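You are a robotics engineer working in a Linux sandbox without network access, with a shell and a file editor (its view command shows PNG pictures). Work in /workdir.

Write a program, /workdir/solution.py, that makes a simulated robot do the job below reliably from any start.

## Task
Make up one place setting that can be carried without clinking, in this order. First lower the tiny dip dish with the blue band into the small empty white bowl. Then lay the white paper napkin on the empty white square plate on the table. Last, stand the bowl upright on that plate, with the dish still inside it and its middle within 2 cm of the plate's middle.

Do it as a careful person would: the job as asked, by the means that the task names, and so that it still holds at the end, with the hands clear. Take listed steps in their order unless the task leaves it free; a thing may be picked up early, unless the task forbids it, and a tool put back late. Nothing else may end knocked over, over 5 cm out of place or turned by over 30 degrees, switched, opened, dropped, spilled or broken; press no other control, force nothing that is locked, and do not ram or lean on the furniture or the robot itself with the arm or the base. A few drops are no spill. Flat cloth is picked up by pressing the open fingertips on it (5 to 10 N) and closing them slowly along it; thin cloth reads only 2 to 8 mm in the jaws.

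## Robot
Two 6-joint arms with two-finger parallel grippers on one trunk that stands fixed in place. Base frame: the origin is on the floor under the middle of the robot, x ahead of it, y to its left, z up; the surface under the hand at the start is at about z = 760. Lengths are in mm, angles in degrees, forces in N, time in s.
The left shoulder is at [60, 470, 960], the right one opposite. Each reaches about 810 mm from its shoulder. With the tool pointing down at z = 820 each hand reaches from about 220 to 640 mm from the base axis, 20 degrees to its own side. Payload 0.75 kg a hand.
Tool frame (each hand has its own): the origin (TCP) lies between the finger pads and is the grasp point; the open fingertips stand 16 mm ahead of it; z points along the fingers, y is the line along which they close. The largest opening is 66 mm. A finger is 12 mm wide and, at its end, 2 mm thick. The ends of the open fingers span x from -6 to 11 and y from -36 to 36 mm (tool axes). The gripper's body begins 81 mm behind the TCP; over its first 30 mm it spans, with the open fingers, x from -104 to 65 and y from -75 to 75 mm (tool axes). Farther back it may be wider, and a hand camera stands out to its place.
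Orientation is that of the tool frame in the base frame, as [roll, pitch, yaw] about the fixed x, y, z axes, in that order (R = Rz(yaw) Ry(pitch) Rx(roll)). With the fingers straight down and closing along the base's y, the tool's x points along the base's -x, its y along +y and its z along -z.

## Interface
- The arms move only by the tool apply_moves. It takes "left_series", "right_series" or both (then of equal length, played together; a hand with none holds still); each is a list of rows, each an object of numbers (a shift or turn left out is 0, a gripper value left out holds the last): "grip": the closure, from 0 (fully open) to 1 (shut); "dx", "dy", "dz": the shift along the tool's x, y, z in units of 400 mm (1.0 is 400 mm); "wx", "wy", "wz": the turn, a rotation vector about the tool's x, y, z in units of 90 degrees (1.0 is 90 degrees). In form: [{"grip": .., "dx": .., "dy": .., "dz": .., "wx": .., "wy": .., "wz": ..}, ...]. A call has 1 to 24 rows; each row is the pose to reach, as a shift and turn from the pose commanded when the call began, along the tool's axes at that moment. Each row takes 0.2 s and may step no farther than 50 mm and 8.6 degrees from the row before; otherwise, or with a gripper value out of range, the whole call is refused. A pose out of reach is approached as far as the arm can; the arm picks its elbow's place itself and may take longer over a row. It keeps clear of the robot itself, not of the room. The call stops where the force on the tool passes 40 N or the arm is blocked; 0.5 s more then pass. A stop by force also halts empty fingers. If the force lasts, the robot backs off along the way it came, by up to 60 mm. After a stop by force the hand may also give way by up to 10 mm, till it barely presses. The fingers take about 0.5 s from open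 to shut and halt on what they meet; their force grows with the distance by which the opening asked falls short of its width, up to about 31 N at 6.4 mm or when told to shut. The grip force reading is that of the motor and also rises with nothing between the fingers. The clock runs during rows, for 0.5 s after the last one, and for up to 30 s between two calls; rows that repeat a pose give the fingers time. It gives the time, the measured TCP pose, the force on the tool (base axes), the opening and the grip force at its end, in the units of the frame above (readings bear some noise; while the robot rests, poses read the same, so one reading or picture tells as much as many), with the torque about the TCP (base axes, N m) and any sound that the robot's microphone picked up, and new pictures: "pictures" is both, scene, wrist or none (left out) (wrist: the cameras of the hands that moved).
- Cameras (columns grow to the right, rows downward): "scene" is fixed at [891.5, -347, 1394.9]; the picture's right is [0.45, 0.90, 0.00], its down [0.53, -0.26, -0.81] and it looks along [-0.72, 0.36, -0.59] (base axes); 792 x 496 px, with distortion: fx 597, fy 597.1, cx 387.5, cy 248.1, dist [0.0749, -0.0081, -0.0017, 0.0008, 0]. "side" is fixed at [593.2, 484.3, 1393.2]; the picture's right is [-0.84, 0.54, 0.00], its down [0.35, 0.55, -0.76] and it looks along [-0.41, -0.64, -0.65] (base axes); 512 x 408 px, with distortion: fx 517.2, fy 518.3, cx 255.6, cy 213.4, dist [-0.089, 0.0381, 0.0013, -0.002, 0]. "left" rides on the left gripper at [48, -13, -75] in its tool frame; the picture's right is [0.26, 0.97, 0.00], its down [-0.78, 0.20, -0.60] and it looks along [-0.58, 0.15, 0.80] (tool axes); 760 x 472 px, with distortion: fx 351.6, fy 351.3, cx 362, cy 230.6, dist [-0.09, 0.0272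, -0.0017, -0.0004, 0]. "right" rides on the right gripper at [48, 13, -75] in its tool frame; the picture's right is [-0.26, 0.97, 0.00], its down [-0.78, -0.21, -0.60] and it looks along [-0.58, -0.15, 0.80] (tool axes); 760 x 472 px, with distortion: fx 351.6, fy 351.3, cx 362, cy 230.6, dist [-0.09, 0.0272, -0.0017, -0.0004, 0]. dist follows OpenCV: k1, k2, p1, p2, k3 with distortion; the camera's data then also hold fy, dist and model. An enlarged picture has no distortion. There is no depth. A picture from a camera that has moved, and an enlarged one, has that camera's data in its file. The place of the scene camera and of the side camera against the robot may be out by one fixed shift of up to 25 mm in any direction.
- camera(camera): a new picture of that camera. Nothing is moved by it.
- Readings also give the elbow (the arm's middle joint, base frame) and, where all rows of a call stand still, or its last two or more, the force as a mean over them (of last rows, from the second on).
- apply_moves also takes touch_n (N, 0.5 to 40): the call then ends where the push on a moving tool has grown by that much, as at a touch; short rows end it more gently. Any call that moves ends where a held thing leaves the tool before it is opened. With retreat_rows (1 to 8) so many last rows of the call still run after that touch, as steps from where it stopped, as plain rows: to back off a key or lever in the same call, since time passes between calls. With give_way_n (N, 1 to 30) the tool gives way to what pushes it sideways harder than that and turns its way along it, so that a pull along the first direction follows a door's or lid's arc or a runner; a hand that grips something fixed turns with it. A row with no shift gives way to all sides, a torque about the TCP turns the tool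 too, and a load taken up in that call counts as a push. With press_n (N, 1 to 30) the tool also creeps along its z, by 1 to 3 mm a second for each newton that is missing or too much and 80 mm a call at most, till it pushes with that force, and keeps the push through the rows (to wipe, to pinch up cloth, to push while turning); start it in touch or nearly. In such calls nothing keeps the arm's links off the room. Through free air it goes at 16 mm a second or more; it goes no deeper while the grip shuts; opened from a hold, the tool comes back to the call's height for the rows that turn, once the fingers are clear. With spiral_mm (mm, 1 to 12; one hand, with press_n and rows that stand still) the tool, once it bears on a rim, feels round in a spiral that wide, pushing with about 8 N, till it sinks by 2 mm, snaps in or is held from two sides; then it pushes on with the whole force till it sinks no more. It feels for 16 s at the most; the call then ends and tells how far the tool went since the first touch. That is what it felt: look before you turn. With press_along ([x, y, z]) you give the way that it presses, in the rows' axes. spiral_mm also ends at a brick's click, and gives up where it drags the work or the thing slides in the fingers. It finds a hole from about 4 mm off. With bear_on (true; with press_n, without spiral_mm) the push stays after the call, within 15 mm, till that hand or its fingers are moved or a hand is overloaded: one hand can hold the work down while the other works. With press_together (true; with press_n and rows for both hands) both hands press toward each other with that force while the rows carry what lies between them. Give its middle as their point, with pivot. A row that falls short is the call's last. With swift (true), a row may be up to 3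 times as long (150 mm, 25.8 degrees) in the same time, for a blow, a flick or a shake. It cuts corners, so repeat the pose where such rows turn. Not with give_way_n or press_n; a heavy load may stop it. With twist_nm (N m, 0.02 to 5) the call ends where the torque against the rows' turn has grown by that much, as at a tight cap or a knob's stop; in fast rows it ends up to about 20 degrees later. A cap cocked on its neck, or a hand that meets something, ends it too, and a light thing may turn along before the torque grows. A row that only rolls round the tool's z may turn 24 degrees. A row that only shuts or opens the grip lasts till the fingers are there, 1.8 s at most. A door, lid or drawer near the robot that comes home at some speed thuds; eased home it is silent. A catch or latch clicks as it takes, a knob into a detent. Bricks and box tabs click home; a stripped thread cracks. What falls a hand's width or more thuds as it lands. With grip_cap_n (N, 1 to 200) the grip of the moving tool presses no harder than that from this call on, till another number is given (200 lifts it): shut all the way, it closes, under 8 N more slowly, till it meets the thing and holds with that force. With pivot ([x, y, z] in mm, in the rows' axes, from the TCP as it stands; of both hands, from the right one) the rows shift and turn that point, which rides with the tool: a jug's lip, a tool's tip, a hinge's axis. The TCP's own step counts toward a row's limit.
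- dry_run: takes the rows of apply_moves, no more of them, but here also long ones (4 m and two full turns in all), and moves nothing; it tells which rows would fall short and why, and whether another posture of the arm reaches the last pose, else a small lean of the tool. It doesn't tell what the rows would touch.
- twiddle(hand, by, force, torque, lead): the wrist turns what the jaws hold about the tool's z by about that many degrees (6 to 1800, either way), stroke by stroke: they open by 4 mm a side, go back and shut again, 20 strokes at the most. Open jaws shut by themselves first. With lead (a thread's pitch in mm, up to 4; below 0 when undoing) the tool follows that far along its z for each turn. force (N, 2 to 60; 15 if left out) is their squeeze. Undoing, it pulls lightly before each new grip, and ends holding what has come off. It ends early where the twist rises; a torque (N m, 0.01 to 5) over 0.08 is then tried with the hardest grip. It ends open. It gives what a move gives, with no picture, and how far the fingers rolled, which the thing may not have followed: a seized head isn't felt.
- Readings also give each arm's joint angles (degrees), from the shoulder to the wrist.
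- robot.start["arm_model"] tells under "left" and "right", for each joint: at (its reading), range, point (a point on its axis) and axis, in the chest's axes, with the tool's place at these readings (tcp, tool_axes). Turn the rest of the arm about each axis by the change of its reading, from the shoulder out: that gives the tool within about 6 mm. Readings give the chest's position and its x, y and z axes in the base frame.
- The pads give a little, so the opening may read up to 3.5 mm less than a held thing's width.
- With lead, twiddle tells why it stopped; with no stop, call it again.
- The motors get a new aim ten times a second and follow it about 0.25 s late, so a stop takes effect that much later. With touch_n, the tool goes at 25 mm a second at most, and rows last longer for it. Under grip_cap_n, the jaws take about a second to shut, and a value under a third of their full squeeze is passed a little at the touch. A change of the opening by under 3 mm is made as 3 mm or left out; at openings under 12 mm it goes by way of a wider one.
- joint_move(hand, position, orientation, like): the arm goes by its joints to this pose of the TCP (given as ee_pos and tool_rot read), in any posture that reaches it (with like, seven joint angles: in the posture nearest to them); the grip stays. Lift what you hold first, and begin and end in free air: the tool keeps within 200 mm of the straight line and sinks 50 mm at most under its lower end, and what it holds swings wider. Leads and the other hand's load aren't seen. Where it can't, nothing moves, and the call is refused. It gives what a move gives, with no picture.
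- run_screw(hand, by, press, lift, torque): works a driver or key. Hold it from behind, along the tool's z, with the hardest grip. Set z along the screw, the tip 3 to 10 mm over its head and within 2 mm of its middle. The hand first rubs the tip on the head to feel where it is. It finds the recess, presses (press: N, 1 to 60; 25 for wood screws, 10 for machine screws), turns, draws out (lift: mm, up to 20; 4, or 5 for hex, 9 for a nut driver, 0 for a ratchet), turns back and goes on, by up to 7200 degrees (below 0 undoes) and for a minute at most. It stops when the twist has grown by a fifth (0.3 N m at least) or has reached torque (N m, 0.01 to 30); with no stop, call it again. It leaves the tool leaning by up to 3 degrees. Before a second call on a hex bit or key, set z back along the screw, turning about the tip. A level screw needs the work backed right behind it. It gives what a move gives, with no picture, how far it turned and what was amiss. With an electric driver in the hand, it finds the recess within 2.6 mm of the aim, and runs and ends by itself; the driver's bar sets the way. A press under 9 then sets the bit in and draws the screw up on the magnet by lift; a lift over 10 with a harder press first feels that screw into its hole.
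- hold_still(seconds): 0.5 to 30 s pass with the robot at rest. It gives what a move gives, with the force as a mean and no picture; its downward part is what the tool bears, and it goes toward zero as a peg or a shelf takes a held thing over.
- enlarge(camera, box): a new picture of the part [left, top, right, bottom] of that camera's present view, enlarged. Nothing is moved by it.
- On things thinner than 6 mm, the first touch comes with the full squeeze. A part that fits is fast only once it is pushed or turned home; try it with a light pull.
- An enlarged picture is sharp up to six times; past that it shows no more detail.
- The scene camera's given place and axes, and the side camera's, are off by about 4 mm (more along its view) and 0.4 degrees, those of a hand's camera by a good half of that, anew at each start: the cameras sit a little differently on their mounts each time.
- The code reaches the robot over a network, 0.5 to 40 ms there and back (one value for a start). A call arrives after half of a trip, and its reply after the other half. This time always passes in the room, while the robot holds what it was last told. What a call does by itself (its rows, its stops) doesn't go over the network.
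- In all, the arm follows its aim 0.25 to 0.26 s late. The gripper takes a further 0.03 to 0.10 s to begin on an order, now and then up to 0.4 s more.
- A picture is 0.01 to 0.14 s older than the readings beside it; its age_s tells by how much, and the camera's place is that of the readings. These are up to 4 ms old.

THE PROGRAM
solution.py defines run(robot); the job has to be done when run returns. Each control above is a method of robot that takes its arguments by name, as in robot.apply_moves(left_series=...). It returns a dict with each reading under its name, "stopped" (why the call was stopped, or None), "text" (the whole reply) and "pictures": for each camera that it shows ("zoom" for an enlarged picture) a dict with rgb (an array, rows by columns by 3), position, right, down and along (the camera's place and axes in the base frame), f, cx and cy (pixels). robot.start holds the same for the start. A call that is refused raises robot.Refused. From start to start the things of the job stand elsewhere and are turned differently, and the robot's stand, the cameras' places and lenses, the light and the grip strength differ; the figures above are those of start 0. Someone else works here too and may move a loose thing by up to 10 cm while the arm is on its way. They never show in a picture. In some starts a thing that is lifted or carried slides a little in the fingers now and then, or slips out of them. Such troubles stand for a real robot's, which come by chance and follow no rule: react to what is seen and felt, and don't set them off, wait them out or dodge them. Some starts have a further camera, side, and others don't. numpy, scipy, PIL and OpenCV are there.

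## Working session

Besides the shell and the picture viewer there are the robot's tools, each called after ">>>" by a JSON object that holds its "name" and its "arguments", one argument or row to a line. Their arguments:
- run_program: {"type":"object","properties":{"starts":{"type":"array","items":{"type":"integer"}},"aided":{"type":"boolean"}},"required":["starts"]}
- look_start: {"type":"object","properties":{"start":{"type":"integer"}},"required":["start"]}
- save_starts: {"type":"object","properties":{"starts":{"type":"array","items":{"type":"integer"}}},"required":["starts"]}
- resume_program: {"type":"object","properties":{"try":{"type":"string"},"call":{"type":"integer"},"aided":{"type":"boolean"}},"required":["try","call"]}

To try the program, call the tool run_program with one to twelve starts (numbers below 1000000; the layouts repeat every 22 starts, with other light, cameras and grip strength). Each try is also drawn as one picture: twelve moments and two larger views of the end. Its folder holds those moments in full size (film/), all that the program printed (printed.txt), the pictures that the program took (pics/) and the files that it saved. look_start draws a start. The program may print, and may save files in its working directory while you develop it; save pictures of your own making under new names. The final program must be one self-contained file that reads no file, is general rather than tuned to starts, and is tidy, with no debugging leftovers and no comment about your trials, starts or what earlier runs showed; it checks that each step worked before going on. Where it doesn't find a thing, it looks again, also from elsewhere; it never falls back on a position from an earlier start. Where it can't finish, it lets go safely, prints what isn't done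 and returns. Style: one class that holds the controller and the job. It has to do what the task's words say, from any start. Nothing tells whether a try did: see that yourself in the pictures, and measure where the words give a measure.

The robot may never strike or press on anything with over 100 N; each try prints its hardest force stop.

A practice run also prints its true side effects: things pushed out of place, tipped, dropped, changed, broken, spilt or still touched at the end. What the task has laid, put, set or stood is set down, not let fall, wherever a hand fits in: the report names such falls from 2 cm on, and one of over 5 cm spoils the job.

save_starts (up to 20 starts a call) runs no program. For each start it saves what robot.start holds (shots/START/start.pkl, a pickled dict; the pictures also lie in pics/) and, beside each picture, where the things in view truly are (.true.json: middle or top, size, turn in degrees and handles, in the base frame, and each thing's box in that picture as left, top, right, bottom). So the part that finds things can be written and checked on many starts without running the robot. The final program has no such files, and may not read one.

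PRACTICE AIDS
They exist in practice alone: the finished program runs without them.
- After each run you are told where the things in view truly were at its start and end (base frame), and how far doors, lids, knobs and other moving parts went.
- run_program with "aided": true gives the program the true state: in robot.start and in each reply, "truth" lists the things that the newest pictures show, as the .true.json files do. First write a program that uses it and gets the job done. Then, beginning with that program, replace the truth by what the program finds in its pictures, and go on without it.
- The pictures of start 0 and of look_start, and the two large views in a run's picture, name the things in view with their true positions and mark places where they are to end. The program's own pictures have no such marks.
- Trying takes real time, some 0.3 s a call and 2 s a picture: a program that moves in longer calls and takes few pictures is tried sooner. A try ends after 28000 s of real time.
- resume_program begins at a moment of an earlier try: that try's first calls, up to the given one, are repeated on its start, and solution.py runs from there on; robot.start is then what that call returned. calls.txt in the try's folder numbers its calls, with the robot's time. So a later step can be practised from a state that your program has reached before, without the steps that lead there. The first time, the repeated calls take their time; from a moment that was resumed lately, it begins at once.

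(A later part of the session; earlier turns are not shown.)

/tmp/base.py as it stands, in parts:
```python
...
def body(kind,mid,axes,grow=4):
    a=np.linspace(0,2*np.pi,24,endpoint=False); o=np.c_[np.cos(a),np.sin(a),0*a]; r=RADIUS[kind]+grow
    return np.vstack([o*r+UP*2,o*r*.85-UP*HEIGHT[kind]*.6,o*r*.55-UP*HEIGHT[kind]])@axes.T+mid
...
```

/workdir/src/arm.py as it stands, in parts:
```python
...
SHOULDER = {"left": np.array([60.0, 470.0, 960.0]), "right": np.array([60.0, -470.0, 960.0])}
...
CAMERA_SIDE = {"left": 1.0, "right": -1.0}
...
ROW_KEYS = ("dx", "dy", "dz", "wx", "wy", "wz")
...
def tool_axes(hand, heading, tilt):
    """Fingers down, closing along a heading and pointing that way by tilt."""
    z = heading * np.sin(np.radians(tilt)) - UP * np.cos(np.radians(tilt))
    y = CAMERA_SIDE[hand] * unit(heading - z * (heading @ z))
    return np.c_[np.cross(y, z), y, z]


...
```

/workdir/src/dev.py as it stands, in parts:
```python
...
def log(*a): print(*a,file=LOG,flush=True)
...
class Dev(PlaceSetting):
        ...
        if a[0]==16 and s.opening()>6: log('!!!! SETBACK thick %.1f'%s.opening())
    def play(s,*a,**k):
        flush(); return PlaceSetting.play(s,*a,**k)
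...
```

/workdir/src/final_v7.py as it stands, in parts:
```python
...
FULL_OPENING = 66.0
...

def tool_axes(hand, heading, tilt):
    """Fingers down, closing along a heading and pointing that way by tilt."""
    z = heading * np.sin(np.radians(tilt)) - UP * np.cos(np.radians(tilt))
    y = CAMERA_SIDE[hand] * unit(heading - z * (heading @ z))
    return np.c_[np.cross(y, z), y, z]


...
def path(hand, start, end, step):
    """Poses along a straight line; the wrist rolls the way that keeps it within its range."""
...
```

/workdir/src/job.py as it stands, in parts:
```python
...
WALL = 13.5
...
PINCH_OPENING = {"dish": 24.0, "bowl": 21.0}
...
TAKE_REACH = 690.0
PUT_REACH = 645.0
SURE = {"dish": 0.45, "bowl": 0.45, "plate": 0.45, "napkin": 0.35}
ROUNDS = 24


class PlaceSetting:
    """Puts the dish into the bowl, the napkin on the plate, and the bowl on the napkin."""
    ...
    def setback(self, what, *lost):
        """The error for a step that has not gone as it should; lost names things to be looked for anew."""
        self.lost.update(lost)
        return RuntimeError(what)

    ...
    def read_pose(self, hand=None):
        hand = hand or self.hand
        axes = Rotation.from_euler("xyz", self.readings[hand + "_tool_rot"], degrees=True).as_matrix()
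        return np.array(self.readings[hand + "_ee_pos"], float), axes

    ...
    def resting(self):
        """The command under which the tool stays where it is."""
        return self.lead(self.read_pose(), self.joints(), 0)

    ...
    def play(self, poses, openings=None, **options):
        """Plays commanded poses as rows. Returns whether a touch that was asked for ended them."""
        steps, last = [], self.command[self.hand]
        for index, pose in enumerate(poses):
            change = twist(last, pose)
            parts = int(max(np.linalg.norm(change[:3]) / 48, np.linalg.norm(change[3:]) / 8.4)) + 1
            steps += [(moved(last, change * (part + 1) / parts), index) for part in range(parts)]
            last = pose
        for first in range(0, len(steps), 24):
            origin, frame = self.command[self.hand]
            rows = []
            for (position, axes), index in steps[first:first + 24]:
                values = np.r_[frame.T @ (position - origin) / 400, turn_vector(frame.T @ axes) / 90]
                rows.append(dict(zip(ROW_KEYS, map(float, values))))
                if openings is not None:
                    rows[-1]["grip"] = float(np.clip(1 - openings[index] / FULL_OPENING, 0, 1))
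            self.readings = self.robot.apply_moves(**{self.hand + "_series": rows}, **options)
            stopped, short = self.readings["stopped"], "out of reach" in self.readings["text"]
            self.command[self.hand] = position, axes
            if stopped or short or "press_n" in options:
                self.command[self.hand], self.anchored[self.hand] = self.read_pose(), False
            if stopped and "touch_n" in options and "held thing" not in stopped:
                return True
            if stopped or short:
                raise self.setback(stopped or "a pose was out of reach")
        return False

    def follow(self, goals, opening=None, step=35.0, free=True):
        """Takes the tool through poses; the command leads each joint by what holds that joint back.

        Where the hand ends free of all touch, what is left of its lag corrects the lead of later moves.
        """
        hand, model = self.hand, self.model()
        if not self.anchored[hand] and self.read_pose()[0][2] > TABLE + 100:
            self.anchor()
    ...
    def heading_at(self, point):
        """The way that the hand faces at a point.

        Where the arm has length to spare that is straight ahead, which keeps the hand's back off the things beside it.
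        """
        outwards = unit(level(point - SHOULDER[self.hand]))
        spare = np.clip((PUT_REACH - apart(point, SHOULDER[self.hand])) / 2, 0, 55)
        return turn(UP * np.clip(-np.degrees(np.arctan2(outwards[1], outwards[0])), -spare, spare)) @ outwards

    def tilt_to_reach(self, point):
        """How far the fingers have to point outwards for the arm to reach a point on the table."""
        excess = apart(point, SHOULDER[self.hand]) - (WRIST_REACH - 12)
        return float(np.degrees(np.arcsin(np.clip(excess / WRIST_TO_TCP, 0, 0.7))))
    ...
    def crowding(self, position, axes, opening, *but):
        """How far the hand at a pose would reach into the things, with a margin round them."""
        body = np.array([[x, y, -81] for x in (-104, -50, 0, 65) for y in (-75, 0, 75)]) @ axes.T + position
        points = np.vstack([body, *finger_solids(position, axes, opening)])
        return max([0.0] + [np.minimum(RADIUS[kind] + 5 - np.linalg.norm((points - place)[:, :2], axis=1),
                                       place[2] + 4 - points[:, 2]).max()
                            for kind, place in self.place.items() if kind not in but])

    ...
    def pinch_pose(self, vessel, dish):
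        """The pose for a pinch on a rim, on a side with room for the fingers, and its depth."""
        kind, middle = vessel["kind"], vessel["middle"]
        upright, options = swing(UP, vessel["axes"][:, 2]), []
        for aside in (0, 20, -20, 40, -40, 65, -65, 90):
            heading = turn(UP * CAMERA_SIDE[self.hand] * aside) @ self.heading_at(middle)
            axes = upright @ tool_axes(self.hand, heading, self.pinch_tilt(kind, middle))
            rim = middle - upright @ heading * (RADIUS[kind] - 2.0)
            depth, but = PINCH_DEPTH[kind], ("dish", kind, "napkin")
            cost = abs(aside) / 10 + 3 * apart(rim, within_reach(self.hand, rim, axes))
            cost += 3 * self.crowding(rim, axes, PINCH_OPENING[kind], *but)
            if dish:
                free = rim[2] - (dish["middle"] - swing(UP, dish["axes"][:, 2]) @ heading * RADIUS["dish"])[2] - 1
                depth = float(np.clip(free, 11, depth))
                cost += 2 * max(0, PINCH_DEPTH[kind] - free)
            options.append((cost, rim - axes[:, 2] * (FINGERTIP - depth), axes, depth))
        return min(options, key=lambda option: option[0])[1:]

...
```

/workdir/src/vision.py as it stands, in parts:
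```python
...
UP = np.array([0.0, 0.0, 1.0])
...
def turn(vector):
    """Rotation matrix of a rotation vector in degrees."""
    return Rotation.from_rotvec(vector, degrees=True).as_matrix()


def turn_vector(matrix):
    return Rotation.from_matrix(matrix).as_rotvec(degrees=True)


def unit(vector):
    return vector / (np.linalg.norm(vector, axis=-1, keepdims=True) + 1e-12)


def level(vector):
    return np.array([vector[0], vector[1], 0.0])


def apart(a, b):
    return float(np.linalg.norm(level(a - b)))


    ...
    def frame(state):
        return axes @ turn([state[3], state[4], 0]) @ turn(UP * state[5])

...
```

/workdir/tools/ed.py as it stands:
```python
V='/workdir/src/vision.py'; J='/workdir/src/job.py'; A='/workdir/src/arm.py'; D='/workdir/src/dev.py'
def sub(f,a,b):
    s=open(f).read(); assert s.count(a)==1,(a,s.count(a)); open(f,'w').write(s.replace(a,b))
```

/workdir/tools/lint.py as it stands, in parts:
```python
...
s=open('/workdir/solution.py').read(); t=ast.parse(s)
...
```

>>> {"name": "run_program", "arguments": {
  "starts": [312],
  "aided": true
}}

```text
start 312: the program ran to its end; ended at 142 s after 96 calls; force stops 0; side effects: none; picture: runs/046_start312/film.png
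truly, at the start (base frame, mm): dip dish middle [644.0, -332.0, 775.0], turned 83.0 degrees; small bowl middle [254.0, -224.0, 788.0], turned 78.0 degrees; paper napkin middle [390.0, -640.0, 761.0], its own corners [[329.0, -605.0, 760.0], [349.0, -697.0, 760.0], [445.0, -679.0, 760.0], [427.0, -586.0, 761.0]], 100% lying open; plate at the table edge middle [352.0, -436.0, 770.0], turned 121.0 degrees; finished dumpling wrapper middle [373.0, 445.0, 774.0], its own corners [[346.0, 473.0, 776.0], [345.0, 418.0, 773.0], [404.0, 422.0, 776.0], [401.0, 473.0, 775.0]], 100% lying open; finished dumpling wrapper middle [358.0, 501.0, 772.0], its own corners [[331.0, 531.0, 775.0], [330.0, 469.0, 770.0], [388.0, 476.0, 771.0], [388.0, 528.0, 779.0]], 100% lying open; finished dumpling wrapper middle [329.0, 460.0, 772.0], its own corners [[298.0, 491.0, 770.0], [298.0, 430.0, 772.0], [361.0, 428.0, 771.0], [360.0, 490.0, 772.0]], 100% lying open; finished dumpling wrapper middle [336.0, 444.0, 770.0], its own corners [[308.0, 473.0, 770.0], [308.0, 417.0, 770.0], [365.0, 415.0, 770.0], [364.0, 472.0, 771.0]], 100% lying open; plate of wrappers middle [327.0, 454.0, 770.0], turned -88.0 degrees; finished dumpling wrapper middle [331.0, 438.0, 769.0], its own corners [[302.0, 468.0, 769.0], [303.0, 410.0, 769.0], [361.0, 408.0, 770.0], [360.0, 467.0, 769.0]], 100% lying open; finished dumpling wrapper middle [316.0, 481.0, 771.0], its own corners [[288.0, 510.0, 772.0], [285.0, 452.0, 770.0], [347.0, 456.0, 772.0], [346.0, 509.0, 771.0]], 100% lying open; dough piece middle [579.0, 449.0, 772.0]; dough piece middle [611.0, 381.0, 772.0]; dough piece middle [632.0, 446.0, 772.0]; dough piece middle [621.0, 558.0, 771.0]; dough piece middle [641.0, 399.0, 772.0]
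truly, at the end (base frame, mm): dip dish middle [337.0, -442.0, 796.0], turned 13.0 degrees; small bowl middle [337.0, -445.0, 797.0], turned 16.0 degrees; paper napkin middle [343.0, -445.0, 771.0], its own corners [[284.0, -438.0, 791.0], [320.0, -502.0, 785.0], [406.0, -465.0, 771.0], [359.0, -383.0, 771.0]], 93% lying open; plate at the table edge middle [338.0, -446.0, 770.0], turned 120.0 degrees; wrapper roller swivel middle [226.0, 229.0, 781.0], turned to 0.0 degrees (shut 0.0, open 360.0)
truly, parts that move: wrapper roller swivel turns from 0 (shut) to 360 (open) degrees: 0 at the start, 0 to 0 on the way, 0 at the end; wrapper roller handle turns from 0 (shut) to 30 (open) degrees: -0 at the start, -0 to -0 on the way, -0 at the end; wrapper roller turns from 0 (shut) to 360 (open) degrees: 0 at the start, 0 to 0 on the way, 0 at the end
```

```bash
cd /workdir && cat > src/exp_reach.py <<'E'

def run(robot):
    np.set_printoptions(precision=1,suppress=True,linewidth=200)
    r=robot.start; print(r['text'][:900])
    hand='right'
    p0=np.array(r[hand+'_ee_pos']); R0=Rotation.from_euler('xyz',r[hand+'_tool_rot'],degrees=True).as_matrix()
    print('y axis',R0[:,1]*-1,'z',R0[:,2]*100)
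    mid=np.array([261,-222,817.])
    out=unit(level(mid-SHOULDER[hand])); base=turn(UP*np.clip(-np.degrees(np.arctan2(out[1],out[0])),-55,55))@out
    for aside in (0,20,-20,40,-40,65,-65,90):
        h=turn(UP*CAMERA_SIDE[hand]*aside)@base; ax=tool_axes(hand,h,WALL); rim=mid-h*52; pos=rim-ax[:,2]*33
        rows=[dict(zip(ROW_KEYS,map(float,np.r_[R0.T@(pos-p0)/400,turn_vector(R0.T@ax)/90])))]
        t=robot.dry_run(right_series=rows)['text']
        print(aside,pos,'wrist reach %.0f'%apart(pos-ax[:,2]*200,SHOULDER[hand]),t[:260].replace('\n',' | '))
E
cat src/vision.py src/arm.py src/job.py src/exp_reach.py > solution.py
```

```text
(no output)
```

>>> {"name": "resume_program", "arguments": {
  "try": "045_start312",
  "call": 71
}}

```text
start 312: the program ran to its end; ended at 106 s after 8 calls; force stops 0; side effects: none; picture: runs/047_start312/film.png
truly, at the start (base frame, mm): dip dish middle [644.0, -332.0, 775.0], turned 83.0 degrees; small bowl middle [254.0, -224.0, 788.0], turned 78.0 degrees; paper napkin middle [390.0, -640.0, 761.0], its own corners [[329.0, -605.0, 760.0], [349.0, -697.0, 760.0], [445.0, -679.0, 760.0], [427.0, -586.0, 761.0]], 100% lying open; plate at the table edge middle [352.0, -436.0, 770.0], turned 121.0 degrees; finished dumpling wrapper middle [373.0, 445.0, 774.0], its own corners [[346.0, 473.0, 776.0], [345.0, 418.0, 773.0], [404.0, 422.0, 776.0], [401.0, 473.0, 775.0]], 100% lying open; finished dumpling wrapper middle [358.0, 501.0, 772.0], its own corners [[331.0, 531.0, 775.0], [330.0, 469.0, 770.0], [388.0, 476.0, 771.0], [388.0, 528.0, 779.0]], 100% lying open; finished dumpling wrapper middle [329.0, 460.0, 772.0], its own corners [[298.0, 491.0, 770.0], [298.0, 430.0, 772.0], [361.0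, 428.0, 771.0], [360.0, 490.0, 772.0]], 100% lying open; finished dumpling wrapper middle [336.0, 444.0, 770.0], its own corners [[308.0, 473.0, 770.0], [308.0, 417.0, 770.0], [365.0, 415.0, 770.0], [364.0, 472.0, 771.0]], 100% lying open; plate of wrappers middle [327.0, 454.0, 770.0], turned -88.0 degrees; finished dumpling wrapper middle [331.0, 438.0, 769.0], its own corners [[302.0, 468.0, 769.0], [303.0, 410.0, 769.0], [361.0, 408.0, 770.0], [360.0, 467.0, 769.0]], 100% lying open; finished dumpling wrapper middle [316.0, 481.0, 771.0], its own corners [[288.0, 510.0, 772.0], [285.0, 452.0, 770.0], [347.0, 456.0, 772.0], [346.0, 509.0, 771.0]], 100% lying open; dough piece middle [579.0, 449.0, 772.0]; dough piece middle [611.0, 381.0, 772.0]; dough piece middle [632.0, 446.0, 772.0]; dough piece middle [621.0, 558.0, 771.0]; dough piece middle [641.0, 399.0, 772.0]
truly, at the end (base frame, mm): dip dish middle [262.0, -222.0, 787.0], turned 83.0 degrees; small bowl middle [261.0, -222.0, 788.0], turned 84.0 degrees; paper napkin middle [342.0, -447.0, 771.0], its own corners [[280.0, -435.0, 769.0], [318.0, -501.0, 787.0], [404.0, -471.0, 772.0], [361.0, -386.0, 771.0]], 92% lying open; plate at the table edge middle [338.0, -445.0, 770.0], turned 120.0 degrees; wrapper roller handle middle [258.0, -30.0, 817.0], turned to -0.0 degrees (shut 0.0, open 30.0); finished dumpling wrapper middle [329.0, 460.0, 772.0], its own corners [[298.0, 491.0, 770.0], [298.0, 430.0, 772.0], [361.0, 428.0, 771.0], [360.0, 490.0, 772.0]], 100% lying open; finished dumpling wrapper middle [316.0, 481.0, 771.0], its own corners [[288.0, 510.0, 772.0], [285.0, 452.0, 770.0], [347.0, 456.0, 772.0], [346.0, 509.0, 771.0]], 100% lying open; plate of wrappers middle [327.0, 454.0,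 770.0], turned -88.0 degrees; finished dumpling wrapper middle [336.0, 444.0, 770.0], its own corners [[308.0, 473.0, 770.0], [308.0, 417.0, 770.0], [365.0, 415.0, 770.0], [364.0, 472.0, 771.0]], 100% lying open; finished dumpling wrapper middle [331.0, 438.0, 769.0], its own corners [[302.0, 468.0, 769.0], [303.0, 410.0, 769.0], [361.0, 408.0, 770.0], [360.0, 467.0, 769.0]], 100% lying open; finished dumpling wrapper middle [373.0, 445.0, 774.0], its own corners [[346.0, 473.0, 776.0], [345.0, 418.0, 773.0], [404.0, 422.0, 776.0], [401.0, 473.0, 775.0]], 100% lying open; finished dumpling wrapper middle [358.0, 501.0, 772.0], its own corners [[331.0, 531.0, 775.0], [330.0, 469.0, 770.0], [388.0, 476.0, 771.0], [388.0, 528.0, 779.0]], 100% lying open; wrapper roller swivel middle [226.0, 229.0, 781.0], turned to 0.0 degrees (shut 0.0, open 360.0); wrapper roller middle [241.0, 94.0, 780.0], turned to 0.0 degrees (shut 0.0, open 360.0); dough disc middle [412.0, 28.0, 765.0]; dough disc middle [347.0, 105.0, 765.0]
truly, parts that move: wrapper roller swivel turns from 0 (shut) to 360 (open) degrees: 0 at the start, 0 to 0 on the way, 0 at the end; wrapper roller handle turns from 0 (shut) to 30 (open) degrees: -0 at the start, -0 to -0 on the way, -0 at the end; wrapper roller turns from 0 (shut) to 360 (open) degrees: 0 at the start, 0 to 0 on the way, 0 at the end
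t: 105.8
left_ee_pos: [277.3, 451.2, 1022.1]
left_tool_rot: [179.5, -0.1, 89.9]
left_wrist_force: [0.3, 0.2, 0.4]
left_wrist_torque: [0.0, 0.0, 0.01]
left_grip_width: 66.1
left_gripper_force: 0.0
left_joint angles: [5.1, -26.7, 0.0, 123.0, -0.2, 83.2, -85.0]
left_elbow: [-21.0, 476.9, 1255.2]
right_ee_pos: [198.5, -231.2, 862.9]
right_tool_rot: [-165.4, 1.8, -90.1]
right_wrist_force: [-0.2, 1.3, 7.2]
right_wrist_torque: [-0.33, 0.11, -0.13]
right_grip_width: 21.2
right_gripper_force: 0.1
right_joint angles: [69.3, -5.1, 0.0, 139.0, -20.1, 41.0, -5.7]
right_elbow: [71.1, -440.0, 1264.1]
right hand out of reach, approached as far as the arm can: row 5 (row 5: the arm would meet the robot's body; short by 7.0 mm and 0.0 degrees)
right joints allow a turn about the tool's z of: [180.0, -170.0]
chest position: [0.1, -0.1, 960.1]
chest axes: [[1.0, 0.0, 0.0], [0.0, 1.0, 0.0], [0.0, 0.0, 1.0]]
y axis [ 1.  -0.   0.3] z [ 25.2   3.  -96.7]
0 [ 201.3 -222.   849.1] wrist reach 265 every row is in reach
20 [ 204.9 -201.6  849.1] wrist reach 302 every row is in reach
-20 [ 204.9 -242.4  849.1] wrist reach 234 every row is in reach
40 [ 215.3 -183.6  849.1] wrist reach 338 every row is in reach
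-40 [ 215.3 -260.4  849.1] wrist reach 216 every row is in reach
65 [ 235.8 -167.9  849.1] wrist reach 378 every row is in reach
-65 [ 235.8 -276.1  849.1] wrist reach 218 every row is in reach
90 [ 261.  -162.3  849.1] wrist reach 407 every row is in reach
```

```bash
cd /workdir && cat > src/exp_reach.py <<'E'

def run(robot):
    r=robot.start; hand='right'
    p0=np.array(r[hand+'_ee_pos']); R0=Rotation.from_euler('xyz',r[hand+'_tool_rot'],degrees=True).as_matrix()
    first=[True]
    def ok(pos,ax):
        rows=[dict(zip(ROW_KEYS,map(float,np.r_[R0.T@(pos-p0)/400,turn_vector(R0.T@ax)/90])))]
        rep=robot.dry_run(right_series=rows); t=rep['text']
        if 'every row' not in t and first[0]: first[0]=False; print(list(rep),t[:400])
        return 'every row' in t
    # least x of a bowl's middle at which a pinch pose is in reach
    for y in (-220,0):
      for dz in (0,45):
        line=[]
        for ang,tilt in ((0,13.5),(0,5),(20,13.5),(40,13.5),(60,13.5),(-20,13.5),(-40,13.5)):
            h=turn(UP*ang)@[1,0,0]; ax=tool_axes(hand,h,tilt); lo,hi=180,308
            for _ in range(5):
                m=(lo+hi)/2
                if ok(np.array([m,y,817.+dz])-h*52-ax[:,2]*3,ax): hi=m
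                else: lo=m
            line.append('%d/%d:%d'%(ang,tilt,hi))
        print(y,dz,*line)
E
cat src/vision.py src/arm.py src/job.py src/exp_reach.py > solution.py
```

```text
(no output)
```

>>> {"name": "resume_program", "arguments": {
  "try": "045_start312",
  "call": 71
}}

```text
start 312: the program ran to its end; ended at 108 s after 140 calls; force stops 0; side effects: none; picture: runs/048_start312/film.png
truly, at the start (base frame, mm): dip dish middle [644.0, -332.0, 775.0], turned 83.0 degrees; small bowl middle [254.0, -224.0, 788.0], turned 78.0 degrees; paper napkin middle [390.0, -640.0, 761.0], its own corners [[329.0, -605.0, 760.0], [349.0, -697.0, 760.0], [445.0, -679.0, 760.0], [427.0, -586.0, 761.0]], 100% lying open; plate at the table edge middle [352.0, -436.0, 770.0], turned 121.0 degrees; finished dumpling wrapper middle [373.0, 445.0, 774.0], its own corners [[346.0, 473.0, 776.0], [345.0, 418.0, 773.0], [404.0, 422.0, 776.0], [401.0, 473.0, 775.0]], 100% lying open; finished dumpling wrapper middle [358.0, 501.0, 772.0], its own corners [[331.0, 531.0, 775.0], [330.0, 469.0, 770.0], [388.0, 476.0, 771.0], [388.0, 528.0, 779.0]], 100% lying open; finished dumpling wrapper middle [329.0, 460.0, 772.0], its own corners [[298.0, 491.0, 770.0], [298.0, 430.0, 772.0], [361.0, 428.0, 771.0], [360.0, 490.0, 772.0]], 100% lying open; finished dumpling wrapper middle [336.0, 444.0, 770.0], its own corners [[308.0, 473.0, 770.0], [308.0, 417.0, 770.0], [365.0, 415.0, 770.0], [364.0, 472.0, 771.0]], 100% lying open; plate of wrappers middle [327.0, 454.0, 770.0], turned -88.0 degrees; finished dumpling wrapper middle [331.0, 438.0, 769.0], its own corners [[302.0, 468.0, 769.0], [303.0, 410.0, 769.0], [361.0, 408.0, 770.0],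 [360.0, 467.0, 769.0]], 100% lying open; finished dumpling wrapper middle [316.0, 481.0, 771.0], its own corners [[288.0, 510.0, 772.0], [285.0, 452.0, 770.0], [347.0, 456.0, 772.0], [346.0, 509.0, 771.0]], 100% lying open; dough piece middle [579.0, 449.0, 772.0]; dough piece middle [611.0, 381.0, 772.0]; dough piece middle [632.0, 446.0, 772.0]; dough piece middle [621.0, 558.0, 771.0]; dough piece middle [641.0, 399.0, 772.0]
truly, at the end (base frame, mm): dip dish middle [262.0, -222.0, 787.0], turned 83.0 degrees; small bowl middle [261.0, -222.0, 788.0], turned 84.0 degrees; paper napkin middle [342.0, -447.0, 771.0], its own corners [[280.0, -435.0, 769.0], [318.0, -501.0, 787.0], [404.0, -471.0, 772.0], [361.0, -386.0, 771.0]], 92% lying open; plate at the table edge middle [338.0, -445.0, 770.0], turned 120.0 degrees; wrapper roller handle middle [258.0, -30.0, 817.0], turned to -0.0 degrees (shut 0.0, open 30.0); finished dumpling wrapper middle [329.0, 460.0, 772.0], its own corners [[298.0, 491.0, 770.0], [298.0, 430.0, 772.0], [361.0, 428.0, 771.0], [360.0, 490.0, 772.0]], 100% lying open; finished dumpling wrapper middle [316.0, 481.0, 771.0], its own corners [[288.0, 510.0, 772.0], [285.0, 452.0, 770.0], [347.0, 456.0, 772.0], [346.0, 509.0, 771.0]], 100% lying open; plate of wrappers middle [327.0, 454.0, 770.0], turned -88.0 degrees; finished dumpling wrapper middle [336.0, 444.0, 770.0], its own corners [[308.0, 473.0, 770.0], [308.0, 417.0, 770.0], [365.0, 415.0, 770.0], [364.0, 472.0, 771.0]], 100% lying open; finished dumpling wrapper middle [331.0, 438.0, 769.0], its own corners [[302.0, 468.0, 769.0], [303.0, 410.0, 769.0], [361.0, 408.0, 770.0], [360.0, 467.0, 769.0]], 100% lying open; finished dumpling wrapper middle [373.0, 445.0, 774.0],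 its own corners [[346.0, 473.0, 776.0], [345.0, 418.0, 773.0], [404.0, 422.0, 776.0], [401.0, 473.0, 775.0]], 100% lying open; finished dumpling wrapper middle [358.0, 501.0, 772.0], its own corners [[331.0, 531.0, 775.0], [330.0, 469.0, 770.0], [388.0, 476.0, 771.0], [388.0, 528.0, 779.0]], 100% lying open; wrapper roller swivel middle [226.0, 229.0, 781.0], turned to 0.0 degrees (shut 0.0, open 360.0); wrapper roller middle [241.0, 94.0, 780.0], turned to 0.0 degrees (shut 0.0, open 360.0); dough disc middle [412.0, 28.0, 765.0]; dough disc middle [347.0, 105.0, 765.0]
truly, parts that move: wrapper roller handle turns from 0 (shut) to 30 (open) degrees: -0 at the start, -0 to -0 on the way, -0 at the end; wrapper roller swivel turns from 0 (shut) to 360 (open) degrees: 0 at the start, 0 to 0 on the way, 0 at the end; wrapper roller turns from 0 (shut) to 360 (open) degrees: 0 at the start, 0 to 0 on the way, 0 at the end
['stopped', 'text', 'right hand would fall short', 'pictures'] right hand would fall short: row 1 (row 1: the arm would meet the robot's body; short by 24.0 mm and 1.0 degrees; no clear posture reaches the last pose from here)
-220 0 0/13:264 0/5:260 20/13:264 40/13:256 60/13:236 -20/13:264 -40/13:256
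-220 45 0/13:184 0/5:184 20/13:184 40/13:184 60/13:184 -20/13:184 -40/13:184
0 0 0/13:268 0/5:260 20/13:264 40/13:256 60/13:236 -20/13:268 -40/13:256
0 45 0/13:184 0/5:184 20/13:184 40/13:184 60/13:184 -20/13:184 -40/13:184
```

```bash
cd /workdir && cat > /tmp/e5.py <<'E'
exec(open('/workdir/tools/ed.py').read())
sub(A,'''def tool_axes(hand, heading, tilt):''','''def row(start, end):
    """The row that leads from one pose to another."""
    values = np.r_[start[1].T @ (end[0] - start[0]) / 400, turn_vector(start[1].T @ end[1]) / 90]
    return dict(zip(ROW_KEYS, map(float, values)))


def tool_axes(hand, heading, tilt):''')
sub(J,'''            origin, frame = self.command[self.hand]
            rows = []
            for (position, axes), index in steps[first:first + 24]:
                values = np.r_[frame.T @ (position - origin) / 400, turn_vector(frame.T @ axes) / 90]
                rows.append(dict(zip(ROW_KEYS, map(float, values))))
                if openings is not None:
                    rows[-1]["grip"] = float(np.clip(1 - openings[index] / FULL_OPENING, 0, 1))
            self.readings = self.robot.apply_moves(**{self.hand + "_series": rows}, **options)
            stopped, short = self.readings["stopped"], "out of reach" in self.readings["text"]
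            self.command[self.hand] = position, axes
            if stopped or short or "press_n" in options:
                self.command[self.hand], self.anchored[self.hand] = self.read_pose(), False
            if stopped and "touch_n" in options and "held thing" not in stopped:
                return True
            if stopped or short:
                raise self.setback(stopped or "a pose was out of reach")
        return False
''','''            rows = []
            for pose, index in steps[first:first + 24]:
                rows.append(row(self.command[self.hand], pose))
                if openings is not None:
                    rows[-1]["grip"] = float(np.clip(1 - openings[index] / FULL_OPENING, 0, 1))
            self.readings = self.robot.apply_moves(**{self.hand + "_series": rows}, **options)
            self.command[self.hand], stopped = pose, self.readings["stopped"]
            if stopped or "press_n" in options:
                self.command[self.hand], self.anchored[self.hand] = self.read_pose(), False
            elif "out of reach" in self.readings["text"]:
                self.command[self.hand], self.anchored[self.hand] = self.resting(), False
                if np.linalg.norm(self.command[self.hand][0] - pose[0]) > 15:
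                    raise self.setback("a pose was out of reach")
            if stopped and "touch_n" in options and "held thing" not in stopped:
                return True
            if stopped:
                raise self.setback(stopped)
        return False

    def reaches(self, position, axes):
        """Whether the arm can take a pose, with some room to spare from the robot's own body."""
        rows = [row(self.pose(), (position - [10, 0, 5], axes))]
        return "fall short" not in self.robot.dry_run(**{self.hand + "_series": rows})["text"]
''')
sub(J,'''        Where the arm has length to spare that is straight ahead, which keeps the hand's back off the things beside it.
        """
        outwards = unit(level(point - SHOULDER[self.hand]))
        spare = np.clip((PUT_REACH - apart(point, SHOULDER[self.hand])) / 2, 0, 55)
        return turn(UP * np.clip(-np.degrees(np.arctan2(outwards[1], outwards[0])), -spare, spare)) @ outwards
''','''        Where the arm has length to spare that is straight ahead, which keeps the hand's back off the things beside it.
        Close to the robot's body there is room for the hand only from the side.
        """
        outwards = point - SHOULDER[self.hand]
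        bearing = np.degrees(np.arctan2(outwards[1], outwards[0]))
        spare = np.clip((PUT_REACH - apart(point, SHOULDER[self.hand])) / 2, 0, 55)
        aslant = max(abs(bearing) - spare, np.clip(4 * (CLEAR_OF_BODY - point[0]), 0, 70))
        return turn(UP * np.copysign(aslant, bearing)) @ [1, 0, 0]
''')
sub(J,'''PUT_REACH = 645.0
''','''PUT_REACH = 645.0
# How far ahead of the robot a thing has to stand for the hand to fit in behind it.
CLEAR_OF_BODY = 272.0
''')
sub(J,'''            cost += 3 * self.crowding(rim, axes, PINCH_OPENING[kind], *but)
''','''            cost += 3 * self.crowding(rim, axes, PINCH_OPENING[kind], *but) + 60 * (not self.reaches(rim, axes))
''')
sub(D,'''    def play(s,*a,**k):''','''    def reaches(s,*a):
        r=PlaceSetting.reaches(s,*a)
        if not r: log('   NOREACH',a[0],'heading %.0f'%np.degrees(np.arctan2(*(CAMERA_SIDE[s.hand]*a[1][:2,1])[::-1])))
        return r
    def play(s,*a,**k):''')
E
python3 /tmp/e5.py && tools/mk final && python3 tools/lint.py; tools/mk; grep -n "\brow\b" src/vision.py src/job.py | head -20
python3 - <<'E'
import sys; sys.path.insert(0,'/workdir/src')
import numpy as np, importlib.util
def load(p,txt=None):
    d={}; exec(txt or open(p).read(),d); return d
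old=load('/workdir/src/final_v7.py'); new=load(None,''.join(open('/workdir/src/%s.py'%n).read() for n in('vision','arm','job')))
class O: pass
m=0
for hand in('left','right'):
    o=O(); o.hand=hand
    for x in range(273,700,17):
        for y in range(-700,700,23):
            p=np.array([x,y,800.]); m=max(m,np.abs(old['PlaceSetting'].heading_at(o,p)-new['PlaceSetting'].heading_at(o,p)).max())
print('heading unchanged away from the body, max diff',m)
E
```

```text
1264 lines; >120: []
1238     def run(self):
1262 def run(robot):
1263     PlaceSetting(robot).run()
src/vision.py:210:        row, col = np.unravel_index(np.argmax(best), best.shape)
src/vision.py:211:        if best[row, col] < 0.08:
src/vision.py:213:        scale, yaw = choice[row, col]
src/vision.py:214:        middle = guess + cell * np.array([col - half + pad, row - half + pad, 0])
src/vision.py:216:        cv2.circle(best, (int(col), int(row)), 5, -1.0, -1)
src/vision.py:223:    pixels holds one row of places for each ring; the rings of a rim are looked for together.
src/job.py:114:                rows.append(row(self.command[self.hand], pose))
src/job.py:133:        rows = [row(self.pose(), (position - [10, 0, 5], axes))]
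heading unchanged away from the body, max diff 4.773959005888173e-15
```

>>> {"name": "run_program", "arguments": {
  "starts": [312,202,26,304,309],
  "aided": true
}}

```text
start 312: the program ran to its end; ended at 144 s after 111 calls; force stops 0; side effects: none; picture: runs/049_start312/film.png
truly, at the start (base frame, mm): dip dish middle [644.0, -332.0, 775.0], turned 83.0 degrees; small bowl middle [254.0, -224.0, 788.0], turned 78.0 degrees; paper napkin middle [390.0, -640.0, 761.0], its own corners [[329.0, -605.0, 760.0], [349.0, -697.0, 760.0], [445.0, -679.0, 760.0], [427.0, -586.0, 761.0]], 100% lying open; plate at the table edge middle [352.0, -436.0, 770.0], turned 121.0 degrees; finished dumpling wrapper middle [373.0, 445.0, 774.0], its own corners [[346.0, 473.0, 776.0], [345.0, 418.0, 773.0], [404.0, 422.0, 776.0], [401.0, 473.0, 775.0]], 100% lying open; finished dumpling wrapper middle [358.0, 501.0, 772.0], its own corners [[331.0, 531.0, 775.0], [330.0, 469.0, 770.0], [388.0, 476.0, 771.0], [388.0, 528.0, 779.0]], 100% lying open; finished dumpling wrapper middle [329.0, 460.0, 772.0], its own corners [[298.0, 491.0, 770.0], [298.0, 430.0, 772.0], [361.0, 428.0, 771.0], [360.0, 490.0, 772.0]], 100% lying open; finished dumpling wrapper middle [336.0, 444.0, 770.0], its own corners [[308.0, 473.0, 770.0], [308.0, 417.0, 770.0], [365.0, 415.0, 770.0], [364.0, 472.0, 771.0]], 100% lying open; plate of wrappers middle [327.0, 454.0, 770.0], turned -88.0 degrees; finished dumpling wrapper middle [331.0, 438.0, 769.0], its own corners [[302.0, 468.0, 769.0], [303.0, 410.0, 769.0], [361.0, 408.0, 770.0], [360.0, 467.0, 769.0]], 100% lying open; finished dumpling wrapper middle [316.0, 481.0, 771.0], its own corners [[288.0,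 510.0, 772.0], [285.0, 452.0, 770.0], [347.0, 456.0, 772.0], [346.0, 509.0, 771.0]], 100% lying open; dough piece middle [579.0, 449.0, 772.0]; dough piece middle [611.0, 381.0, 772.0]; dough piece middle [632.0, 446.0, 772.0]; dough piece middle [621.0, 558.0, 771.0]; dough piece middle [641.0, 399.0, 772.0]
truly, at the end (base frame, mm): dip dish middle [339.0, -442.0, 795.0], turned 51.0 degrees; small bowl middle [339.0, -442.0, 797.0], turned 0.0 degrees; paper napkin middle [349.0, -442.0, 771.0], its own corners [[282.0, -437.0, 772.0], [329.0, -492.0, 792.0], [413.0, -461.0, 774.0], [364.0, -380.0, 773.0]], 95% lying open; plate at the table edge middle [340.0, -445.0, 770.0], turned 121.0 degrees; wrapper roller swivel middle [226.0, 229.0, 781.0], turned to 0.0 degrees (shut 0.0, open 360.0)
truly, parts that move: wrapper roller swivel turns from 0 (shut) to 360 (open) degrees: 0 at the start, 0 to 0 on the way, 0 at the end; wrapper roller handle turns from 0 (shut) to 30 (open) degrees: -0 at the start, -0 to -0 on the way, -0 at the end; wrapper roller turns from 0 (shut) to 360 (open) degrees: 0 at the start, 0 to 0 on the way, 0 at the end

start 202: the program ran to its end; ended at 151 s after 112 calls; force stops 0; side effects: none; picture: runs/049_start202/film.png
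truly, at the start (base frame, mm): dip dish middle [644.0, -332.0, 775.0], turned 83.0 degrees; small bowl middle [254.0, -224.0, 788.0], turned 78.0 degrees; paper napkin middle [390.0, -640.0, 761.0], its own corners [[329.0, -605.0, 760.0], [349.0, -697.0, 760.0], [445.0, -679.0, 760.0], [427.0, -586.0, 761.0]], 100% lying open; plate at the table edge middle [352.0, -436.0, 770.0], turned 121.0 degrees; wrapper roller handle middle [258.0, -30.0, 817.0], turned to -0.0 degrees (shut 0.0, open 30.0); wrapper roller middle [241.0, 94.0, 780.0], turned to 0.0 degrees (shut 0.0, open 360.0); dough disc middle [412.0, 28.0, 765.0]; dough disc middle [347.0, 105.0, 765.0]; wrapper roller swivel middle [226.0, 229.0, 781.0], turned to 0.0 degrees (shut 0.0, open 360.0); dough piece middle [552.0, 171.0, 772.0]; dough piece middle [566.0, 197.0, 773.0]; dough piece middle [622.0, 126.0, 772.0]; dough piece middle [608.0, 183.0, 771.0]; dough piece middle [629.0, 162.0, 771.0]
truly, at the end (base frame, mm): dip dish middle [345.0, -449.0, 795.0], turned 39.0 degrees; small bowl middle [345.0, -449.0, 797.0], turned -13.0 degrees; paper napkin middle [349.0, -447.0, 771.0], its own corners [[282.0, -445.0, 770.0], [330.0, -493.0, 793.0], [414.0, -464.0, 772.0], [362.0, -385.0, 776.0]], 94% lying open; plate at the table edge middle [340.0, -446.0, 770.0], turned 119.0 degrees; wrapper roller swivel middle [226.0, 229.0, 781.0], turned to 0.0 degrees (shut 0.0, open 360.0)
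truly, parts that move: wrapper roller handle turns from 0 (shut) to 30 (open) degrees: -0 at the start, -0 to -0 on the way, -0 at the end; wrapper roller turns from 0 (shut) to 360 (open) degrees: 0 at the start, 0 to 0 on the way, 0 at the end; wrapper roller swivel turns from 0 (shut) to 360 (open) degrees: 0 at the start, 0 to 0 on the way, 0 at the end

start 26: the program ran to its end; ended at 174 s after 140 calls; force stops 0; side effects: none; picture: runs/049_start26/film.png
truly, at the start (base frame, mm): dip dish middle [644.0, -332.0, 775.0], turned 83.0 degrees; small bowl middle [254.0, -224.0, 788.0], turned 78.0 degrees; paper napkin middle [390.0, -640.0, 761.0], its own corners [[329.0, -605.0, 760.0], [349.0, -697.0, 760.0], [445.0, -679.0, 760.0], [427.0, -586.0, 761.0]], 100% lying open; plate at the table edge middle [352.0, -436.0, 770.0], turned 121.0 degrees; wrapper roller handle middle [258.0, -30.0, 817.0], turned to -0.0 degrees (shut 0.0, open 30.0); wrapper roller middle [241.0, 94.0, 780.0], turned to 0.0 degrees (shut 0.0, open 360.0); dough disc middle [412.0, 28.0, 765.0]; dough disc middle [347.0, 105.0, 765.0]; wrapper roller swivel middle [226.0, 229.0, 781.0], turned to 0.0 degrees (shut 0.0, open 360.0); dough piece middle [552.0, 171.0, 772.0]; dough piece middle [566.0, 197.0, 773.0]; dough piece middle [622.0, 126.0, 772.0]; dough piece middle [608.0, 183.0, 771.0]
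truly, at the end (base frame, mm): dip dish middle [411.0, -369.0, 795.0], turned 44.0 degrees; small bowl middle [411.0, -369.0, 797.0], turned -8.0 degrees; paper napkin middle [417.0, -367.0, 771.0], its own corners [[360.0, -350.0, 768.0], [393.0, -420.0, 787.0], [481.0, -386.0, 772.0], [431.0, -305.0, 774.0]], 92% lying open; plate at the table edge middle [408.0, -369.0, 770.0], turned 121.0 degrees; wrapper roller swivel middle [226.0, 229.0, 781.0], turned to 0.0 degrees (shut 0.0, open 360.0)
truly, parts that move: wrapper roller handle turns from 0 (shut) to 30 (open) degrees: -0 at the start, -0 to -0 on the way, -0 at the end; wrapper roller turns from 0 (shut) to 360 (open) degrees: 0 at the start, 0 to 0 on the way, 0 at the end; wrapper roller swivel turns from 0 (shut) to 360 (open) degrees: 0 at the start, 0 to 0 on the way, 0 at the end
Setback: stopped in row 6 (right hand): the held thing left the tool; the commanded pose is now the measured one

start 304: the program ran to its end; ended at 150 s after 114 calls; force stops 0; side effects: none; picture: runs/049_start304/film.png
truly, at the start (base frame, mm): dip dish middle [525.0, 28.0, 775.0], turned 125.0 degrees; small bowl middle [269.0, 39.0, 788.0], turned -15.0 degrees; paper napkin middle [390.0, -340.0, 761.0], its own corners [[329.0, -305.0, 760.0], [349.0, -397.0, 760.0], [445.0, -379.0, 760.0], [427.0, -286.0, 761.0]], 100% lying open; plate at the table edge middle [318.0, -164.0, 770.0], turned 165.0 degrees; wrapper roller handle middle [258.0, 270.0, 817.0], turned to -0.0 degrees (shut 0.0, open 30.0); dough disc middle [412.0, 328.0, 765.0]; wrapper roller middle [241.0, 394.0, 780.0], turned to 0.0 degrees (shut 0.0, open 360.0); dough disc middle [347.0, 405.0, 765.0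]; flour bowl middle [727.0, 133.0, 790.0], turned -90.0 degrees
truly, at the end (base frame, mm): dip dish middle [316.0, -178.0, 795.0], turned 92.0 degrees; small bowl middle [316.0, -178.0, 797.0], turned -88.0 degrees; paper napkin middle [321.0, -173.0, 772.0], its own corners [[277.0, -207.0, 793.0], [333.0, -222.0, 791.0], [383.0, -151.0, 773.0], [296.0, -115.0, 773.0]], 91% lying open; plate at the table edge middle [316.0, -176.0, 770.0], turned 165.0 degrees; chopsticks middle [460.0, -660.0, 764.0], turned -2.0 degrees; teaspoon middle [500.0, -580.0, 767.0], turned -10.0 degrees; wrapper roller handle middle [258.0, 270.0, 817.0], turned to -0.0 degrees (shut 0.0, open 30.0); wrapper roller middle [241.0, 394.0, 780.0], turned to 0.0 degrees (shut 0.0, open 360.0)
truly, parts that move: wrapper roller handle turns from 0 (shut) to 30 (open) degrees: -0 at the start, -0 to -0 on the way, -0 at the end; wrapper roller turns from 0 (shut) to 360 (open) degrees: 0 at the start, 0 to 0 on the way, 0 at the end; wrapper roller swivel turns from 0 (shut) to 360 (open) degrees: 0 at the start, 0 to 0 on the way, 0 at the end

start 309: the program ran to its end; ended at 179 s after 146 calls; force stops 0; side effects: none; picture: runs/049_start309/film.png
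truly, at the start (base frame, mm): dip dish middle [662.0, -168.0, 775.0], turned 108.0 degrees; small bowl middle [433.0, 80.0, 788.0], turned 146.0 degrees; paper napkin middle [440.0, -390.0, 761.0], its own corners [[379.0, -355.0, 760.0], [399.0, -447.0, 760.0], [495.0, -429.0, 760.0], [477.0, -336.0, 761.0]], 100% lying open; plate at the table edge middle [420.0, -200.0, 770.0], turned -90.0 degrees; wrapper roller handle middle [309.0, 220.0, 817.0], turned to -0.0 degrees (shut 0.0, open 30.0); dough disc middle [462.0, 278.0, 765.0]; wrapper roller middle [291.0, 344.0, 780.0], turned to 0.0 degrees (shut 0.0, open 360.0); dough disc middle [397.0, 355.0, 765.0]
truly, at the end (base frame, mm): dip dish middle [406.0, -202.0, 795.0], turned 88.0 degrees; small bowl middle [406.0, -202.0, 797.0], turned 89.0 degrees; paper napkin middle [413.0, -200.0, 772.0], its own corners [[365.0, -160.0, 786.0], [363.0, -229.0, 792.0], [452.0, -253.0, 772.0], [462.0, -159.0, 772.0]], 91% lying open; plate at the table edge middle [406.0, -200.0, 770.0], turned -90.0 degrees; wrapper roller handle middle [309.0, 220.0, 817.0], turned to -0.0 degrees (shut 0.0, open 30.0); chopsticks middle [510.0, -710.0, 764.0], turned -2.0 degrees; wrapper roller middle [291.0, 344.0, 780.0], turned to 0.0 degrees (shut 0.0, open 360.0); teaspoon middle [550.0, -630.0, 767.0], turned -10.0 degrees; wrapper roller swivel middle [276.0, 479.0, 781.0], turned to 0.0 degrees (shut 0.0, open 360.0)
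truly, parts that move: wrapper roller handle turns from 0 (shut) to 30 (open) degrees: -0 at the start, -0 to -0 on the way, -0 at the end; wrapper roller turns from 0 (shut) to 360 (open) degrees: 0 at the start, 0 to 0 on the way, 0 at the end; wrapper roller swivel turns from 0 (shut) to 360 (open) degrees: 0 at the start, 0 to 0 on the way, 0 at the end
```

```bash
cd /workdir && tools/sm 'runs/049*' | cut -c1-330; grep -h "NOREACH\|SHORT" runs/049*/log.txt | cut -c1-150 | head -40; cat > /tmp/e6.py <<'E'
exec(open('/workdir/tools/ed.py').read())
sub(A,'def row(start, end):','def row_between(start, end):')
sub(J,'rows.append(row(self','rows.append(row_between(self')
sub(J,'rows = [row(self','rows = [row_between(self')
E
python3 /tmp/e6.py
```

```text
049_start202 r:survey@0 r:take d@12 d13 d11 d11 d13 d13 tilt6/7 r:take n@49 td-3 td-2 paper(13.6,2.4,0.80) tilt6/7 r:take b@77 d11 d17 d22 td5 tilt0/0 END [T, T, T] 144.2 real 317  dish [345 -449 795] tilt 0 bowl [345 -449 797] tilt 0 plate [340 -446 770] tilt 0 [349 -447 771] top 793.0 open 0.94
049_start26 r:survey@0 r:take d@12 d14 d18 !!row 6 (right hand): the held thing left the to r:take d@39 d13 d9 d9 d10 d11 tilt9/10 r:take n@79 td4 td-4 paper(13.4,4.3,0.84) tilt8/10 r:take b@107 d12 d15 d16 td2 tilt1/0 END [T, T, T] 166.3 real 351  dish [411 -369 795] tilt 0 bowl [411 -369 797] tilt 0 plate [408 -369 770] tilt 0
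049_start304 r:survey@0 l:take d@12 d14 d18 d16 d12 d13 tilt4/4 r:take n@53 td-3 td-2 paper(8.7,11.,0.76) tilt5/4 r:take b@81 d13 d17 d16 td4 tilt2/0 END [T, T, T] 142.4 real 306  dish [316 -178 795] tilt 0 bowl [316 -178 797] tilt 0 plate [316 -176 770] tilt 0 [321 -173 772] top 793.0 open 0.91
049_start309 r:survey@0 l:take b@8 d12 d13 l:set_aside@34 td4 r:take d@47 d13 d11 d11 d13 d14 tilt3/1 r:take n@85 td-3 td-1 paper(11.1,2.7,0.87) tilt1/1 r:take b@113 d13 d16 d18 td1 tilt1/0 END [T, T, T] 172.4 real 363  dish [406 -202 795] tilt 0 bowl [406 -202 797] tilt 0 plate [406 -200 770] tilt 0 [413 -200 772] top 792.0 ope
049_start312 r:survey@0 r:take d@12 d13 d13 d13 d13 d13 tilt0/2 r:take n@49 td-3 td1 paper(13.1,6.5,0.80) tilt1/2 r:take b@77 d13 d15 d15 td8 tilt0/0 END [T, T, T] 137.0 real 293  dish [339 -442 795] tilt 0 bowl [339 -442 797] tilt 0 plate [340 -445 770] tilt 0 [349 -442 771] top 792.0 open 0.95
   NOREACH [ 649.7 -296.1  790.3] heading -90
   NOREACH [ 220.9 -259.9  814.3] heading 50
   NOREACH [ 209.4 -246.   814.3] heading 30
   NOREACH [ 272.  -269.4  814.3] heading 110
   NOREACH [ 202.8 -224.5  814.3] heading 5
   NOREACH [ 291.1 -257.5  814.3] heading 135
   NOREACH [ 205.9 -202.2  814.3] heading -20
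   NOREACH [ 644.3 -295.4  790.7] heading -90
   NOREACH [ 225.6 -262.8  815.4] heading 49
   NOREACH [ 214.3 -248.8  815.4] heading 29
   NOREACH [ 208.4 -231.7  815.4] heading 9
   NOREACH [ 209.8 -209.2  815.4] heading -16
   NOREACH [ 280.9 -271.1  815.4] heading 114
   NOREACH [ 220.6 -189.4  815.4] heading -41
   NOREACH [500.2   0.7 791. ] heading 49
   NOREACH [227.2  19.8 814.1] heading 20
   NOREACH [224.   37.5 814.1] heading 0
   NOREACH [236.4   4.2 814.1] heading 40
   NOREACH [227.   55.3 814.1] heading -20
   NOREACH [238.9  74.4 814.1] heading -45
   NOREACH [257.8  86.6 814.1] heading -70
   NOREACH [432.6  22.7 817.8] heading 90
   NOREACH [ 629.4 -141.9  792.5] heading -38
   NOREACH [ 662.5 -207.5  792.5] heading 92
   NOREACH [ 643.  -130.8  792.5] heading -63
   NOREACH [376.1  83.3 813.4] heading -43
   NOREACH [ 644.7 -294.8  790.3] heading -90
   NOREACH [ 229.8 -264.5  814.4] heading 58
   NOREACH [ 216.5 -252.4  814.4] heading 38
   NOREACH [ 208.  -236.4  814.4] heading 18
   NOREACH [ 206.  -214.   814.4] heading -7
   NOREACH [ 285.7 -264.2  814.4] heading 123
   NOREACH [ 213.6 -192.8  814.4] heading -32
```

```bash
cd /workdir && tools/mk final && python3 tools/lint.py; cp solution.py src/final_v8.py; for f in job vision arm; do cp src/$f.py src/${f}_v8.py; done; grep -c "truth\|pickle\|open(" solution.py
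```

```text
1264 lines; >120: []
1238     def run(self):
1262 def run(robot):
1263     PlaceSetting(robot).run()
0
```

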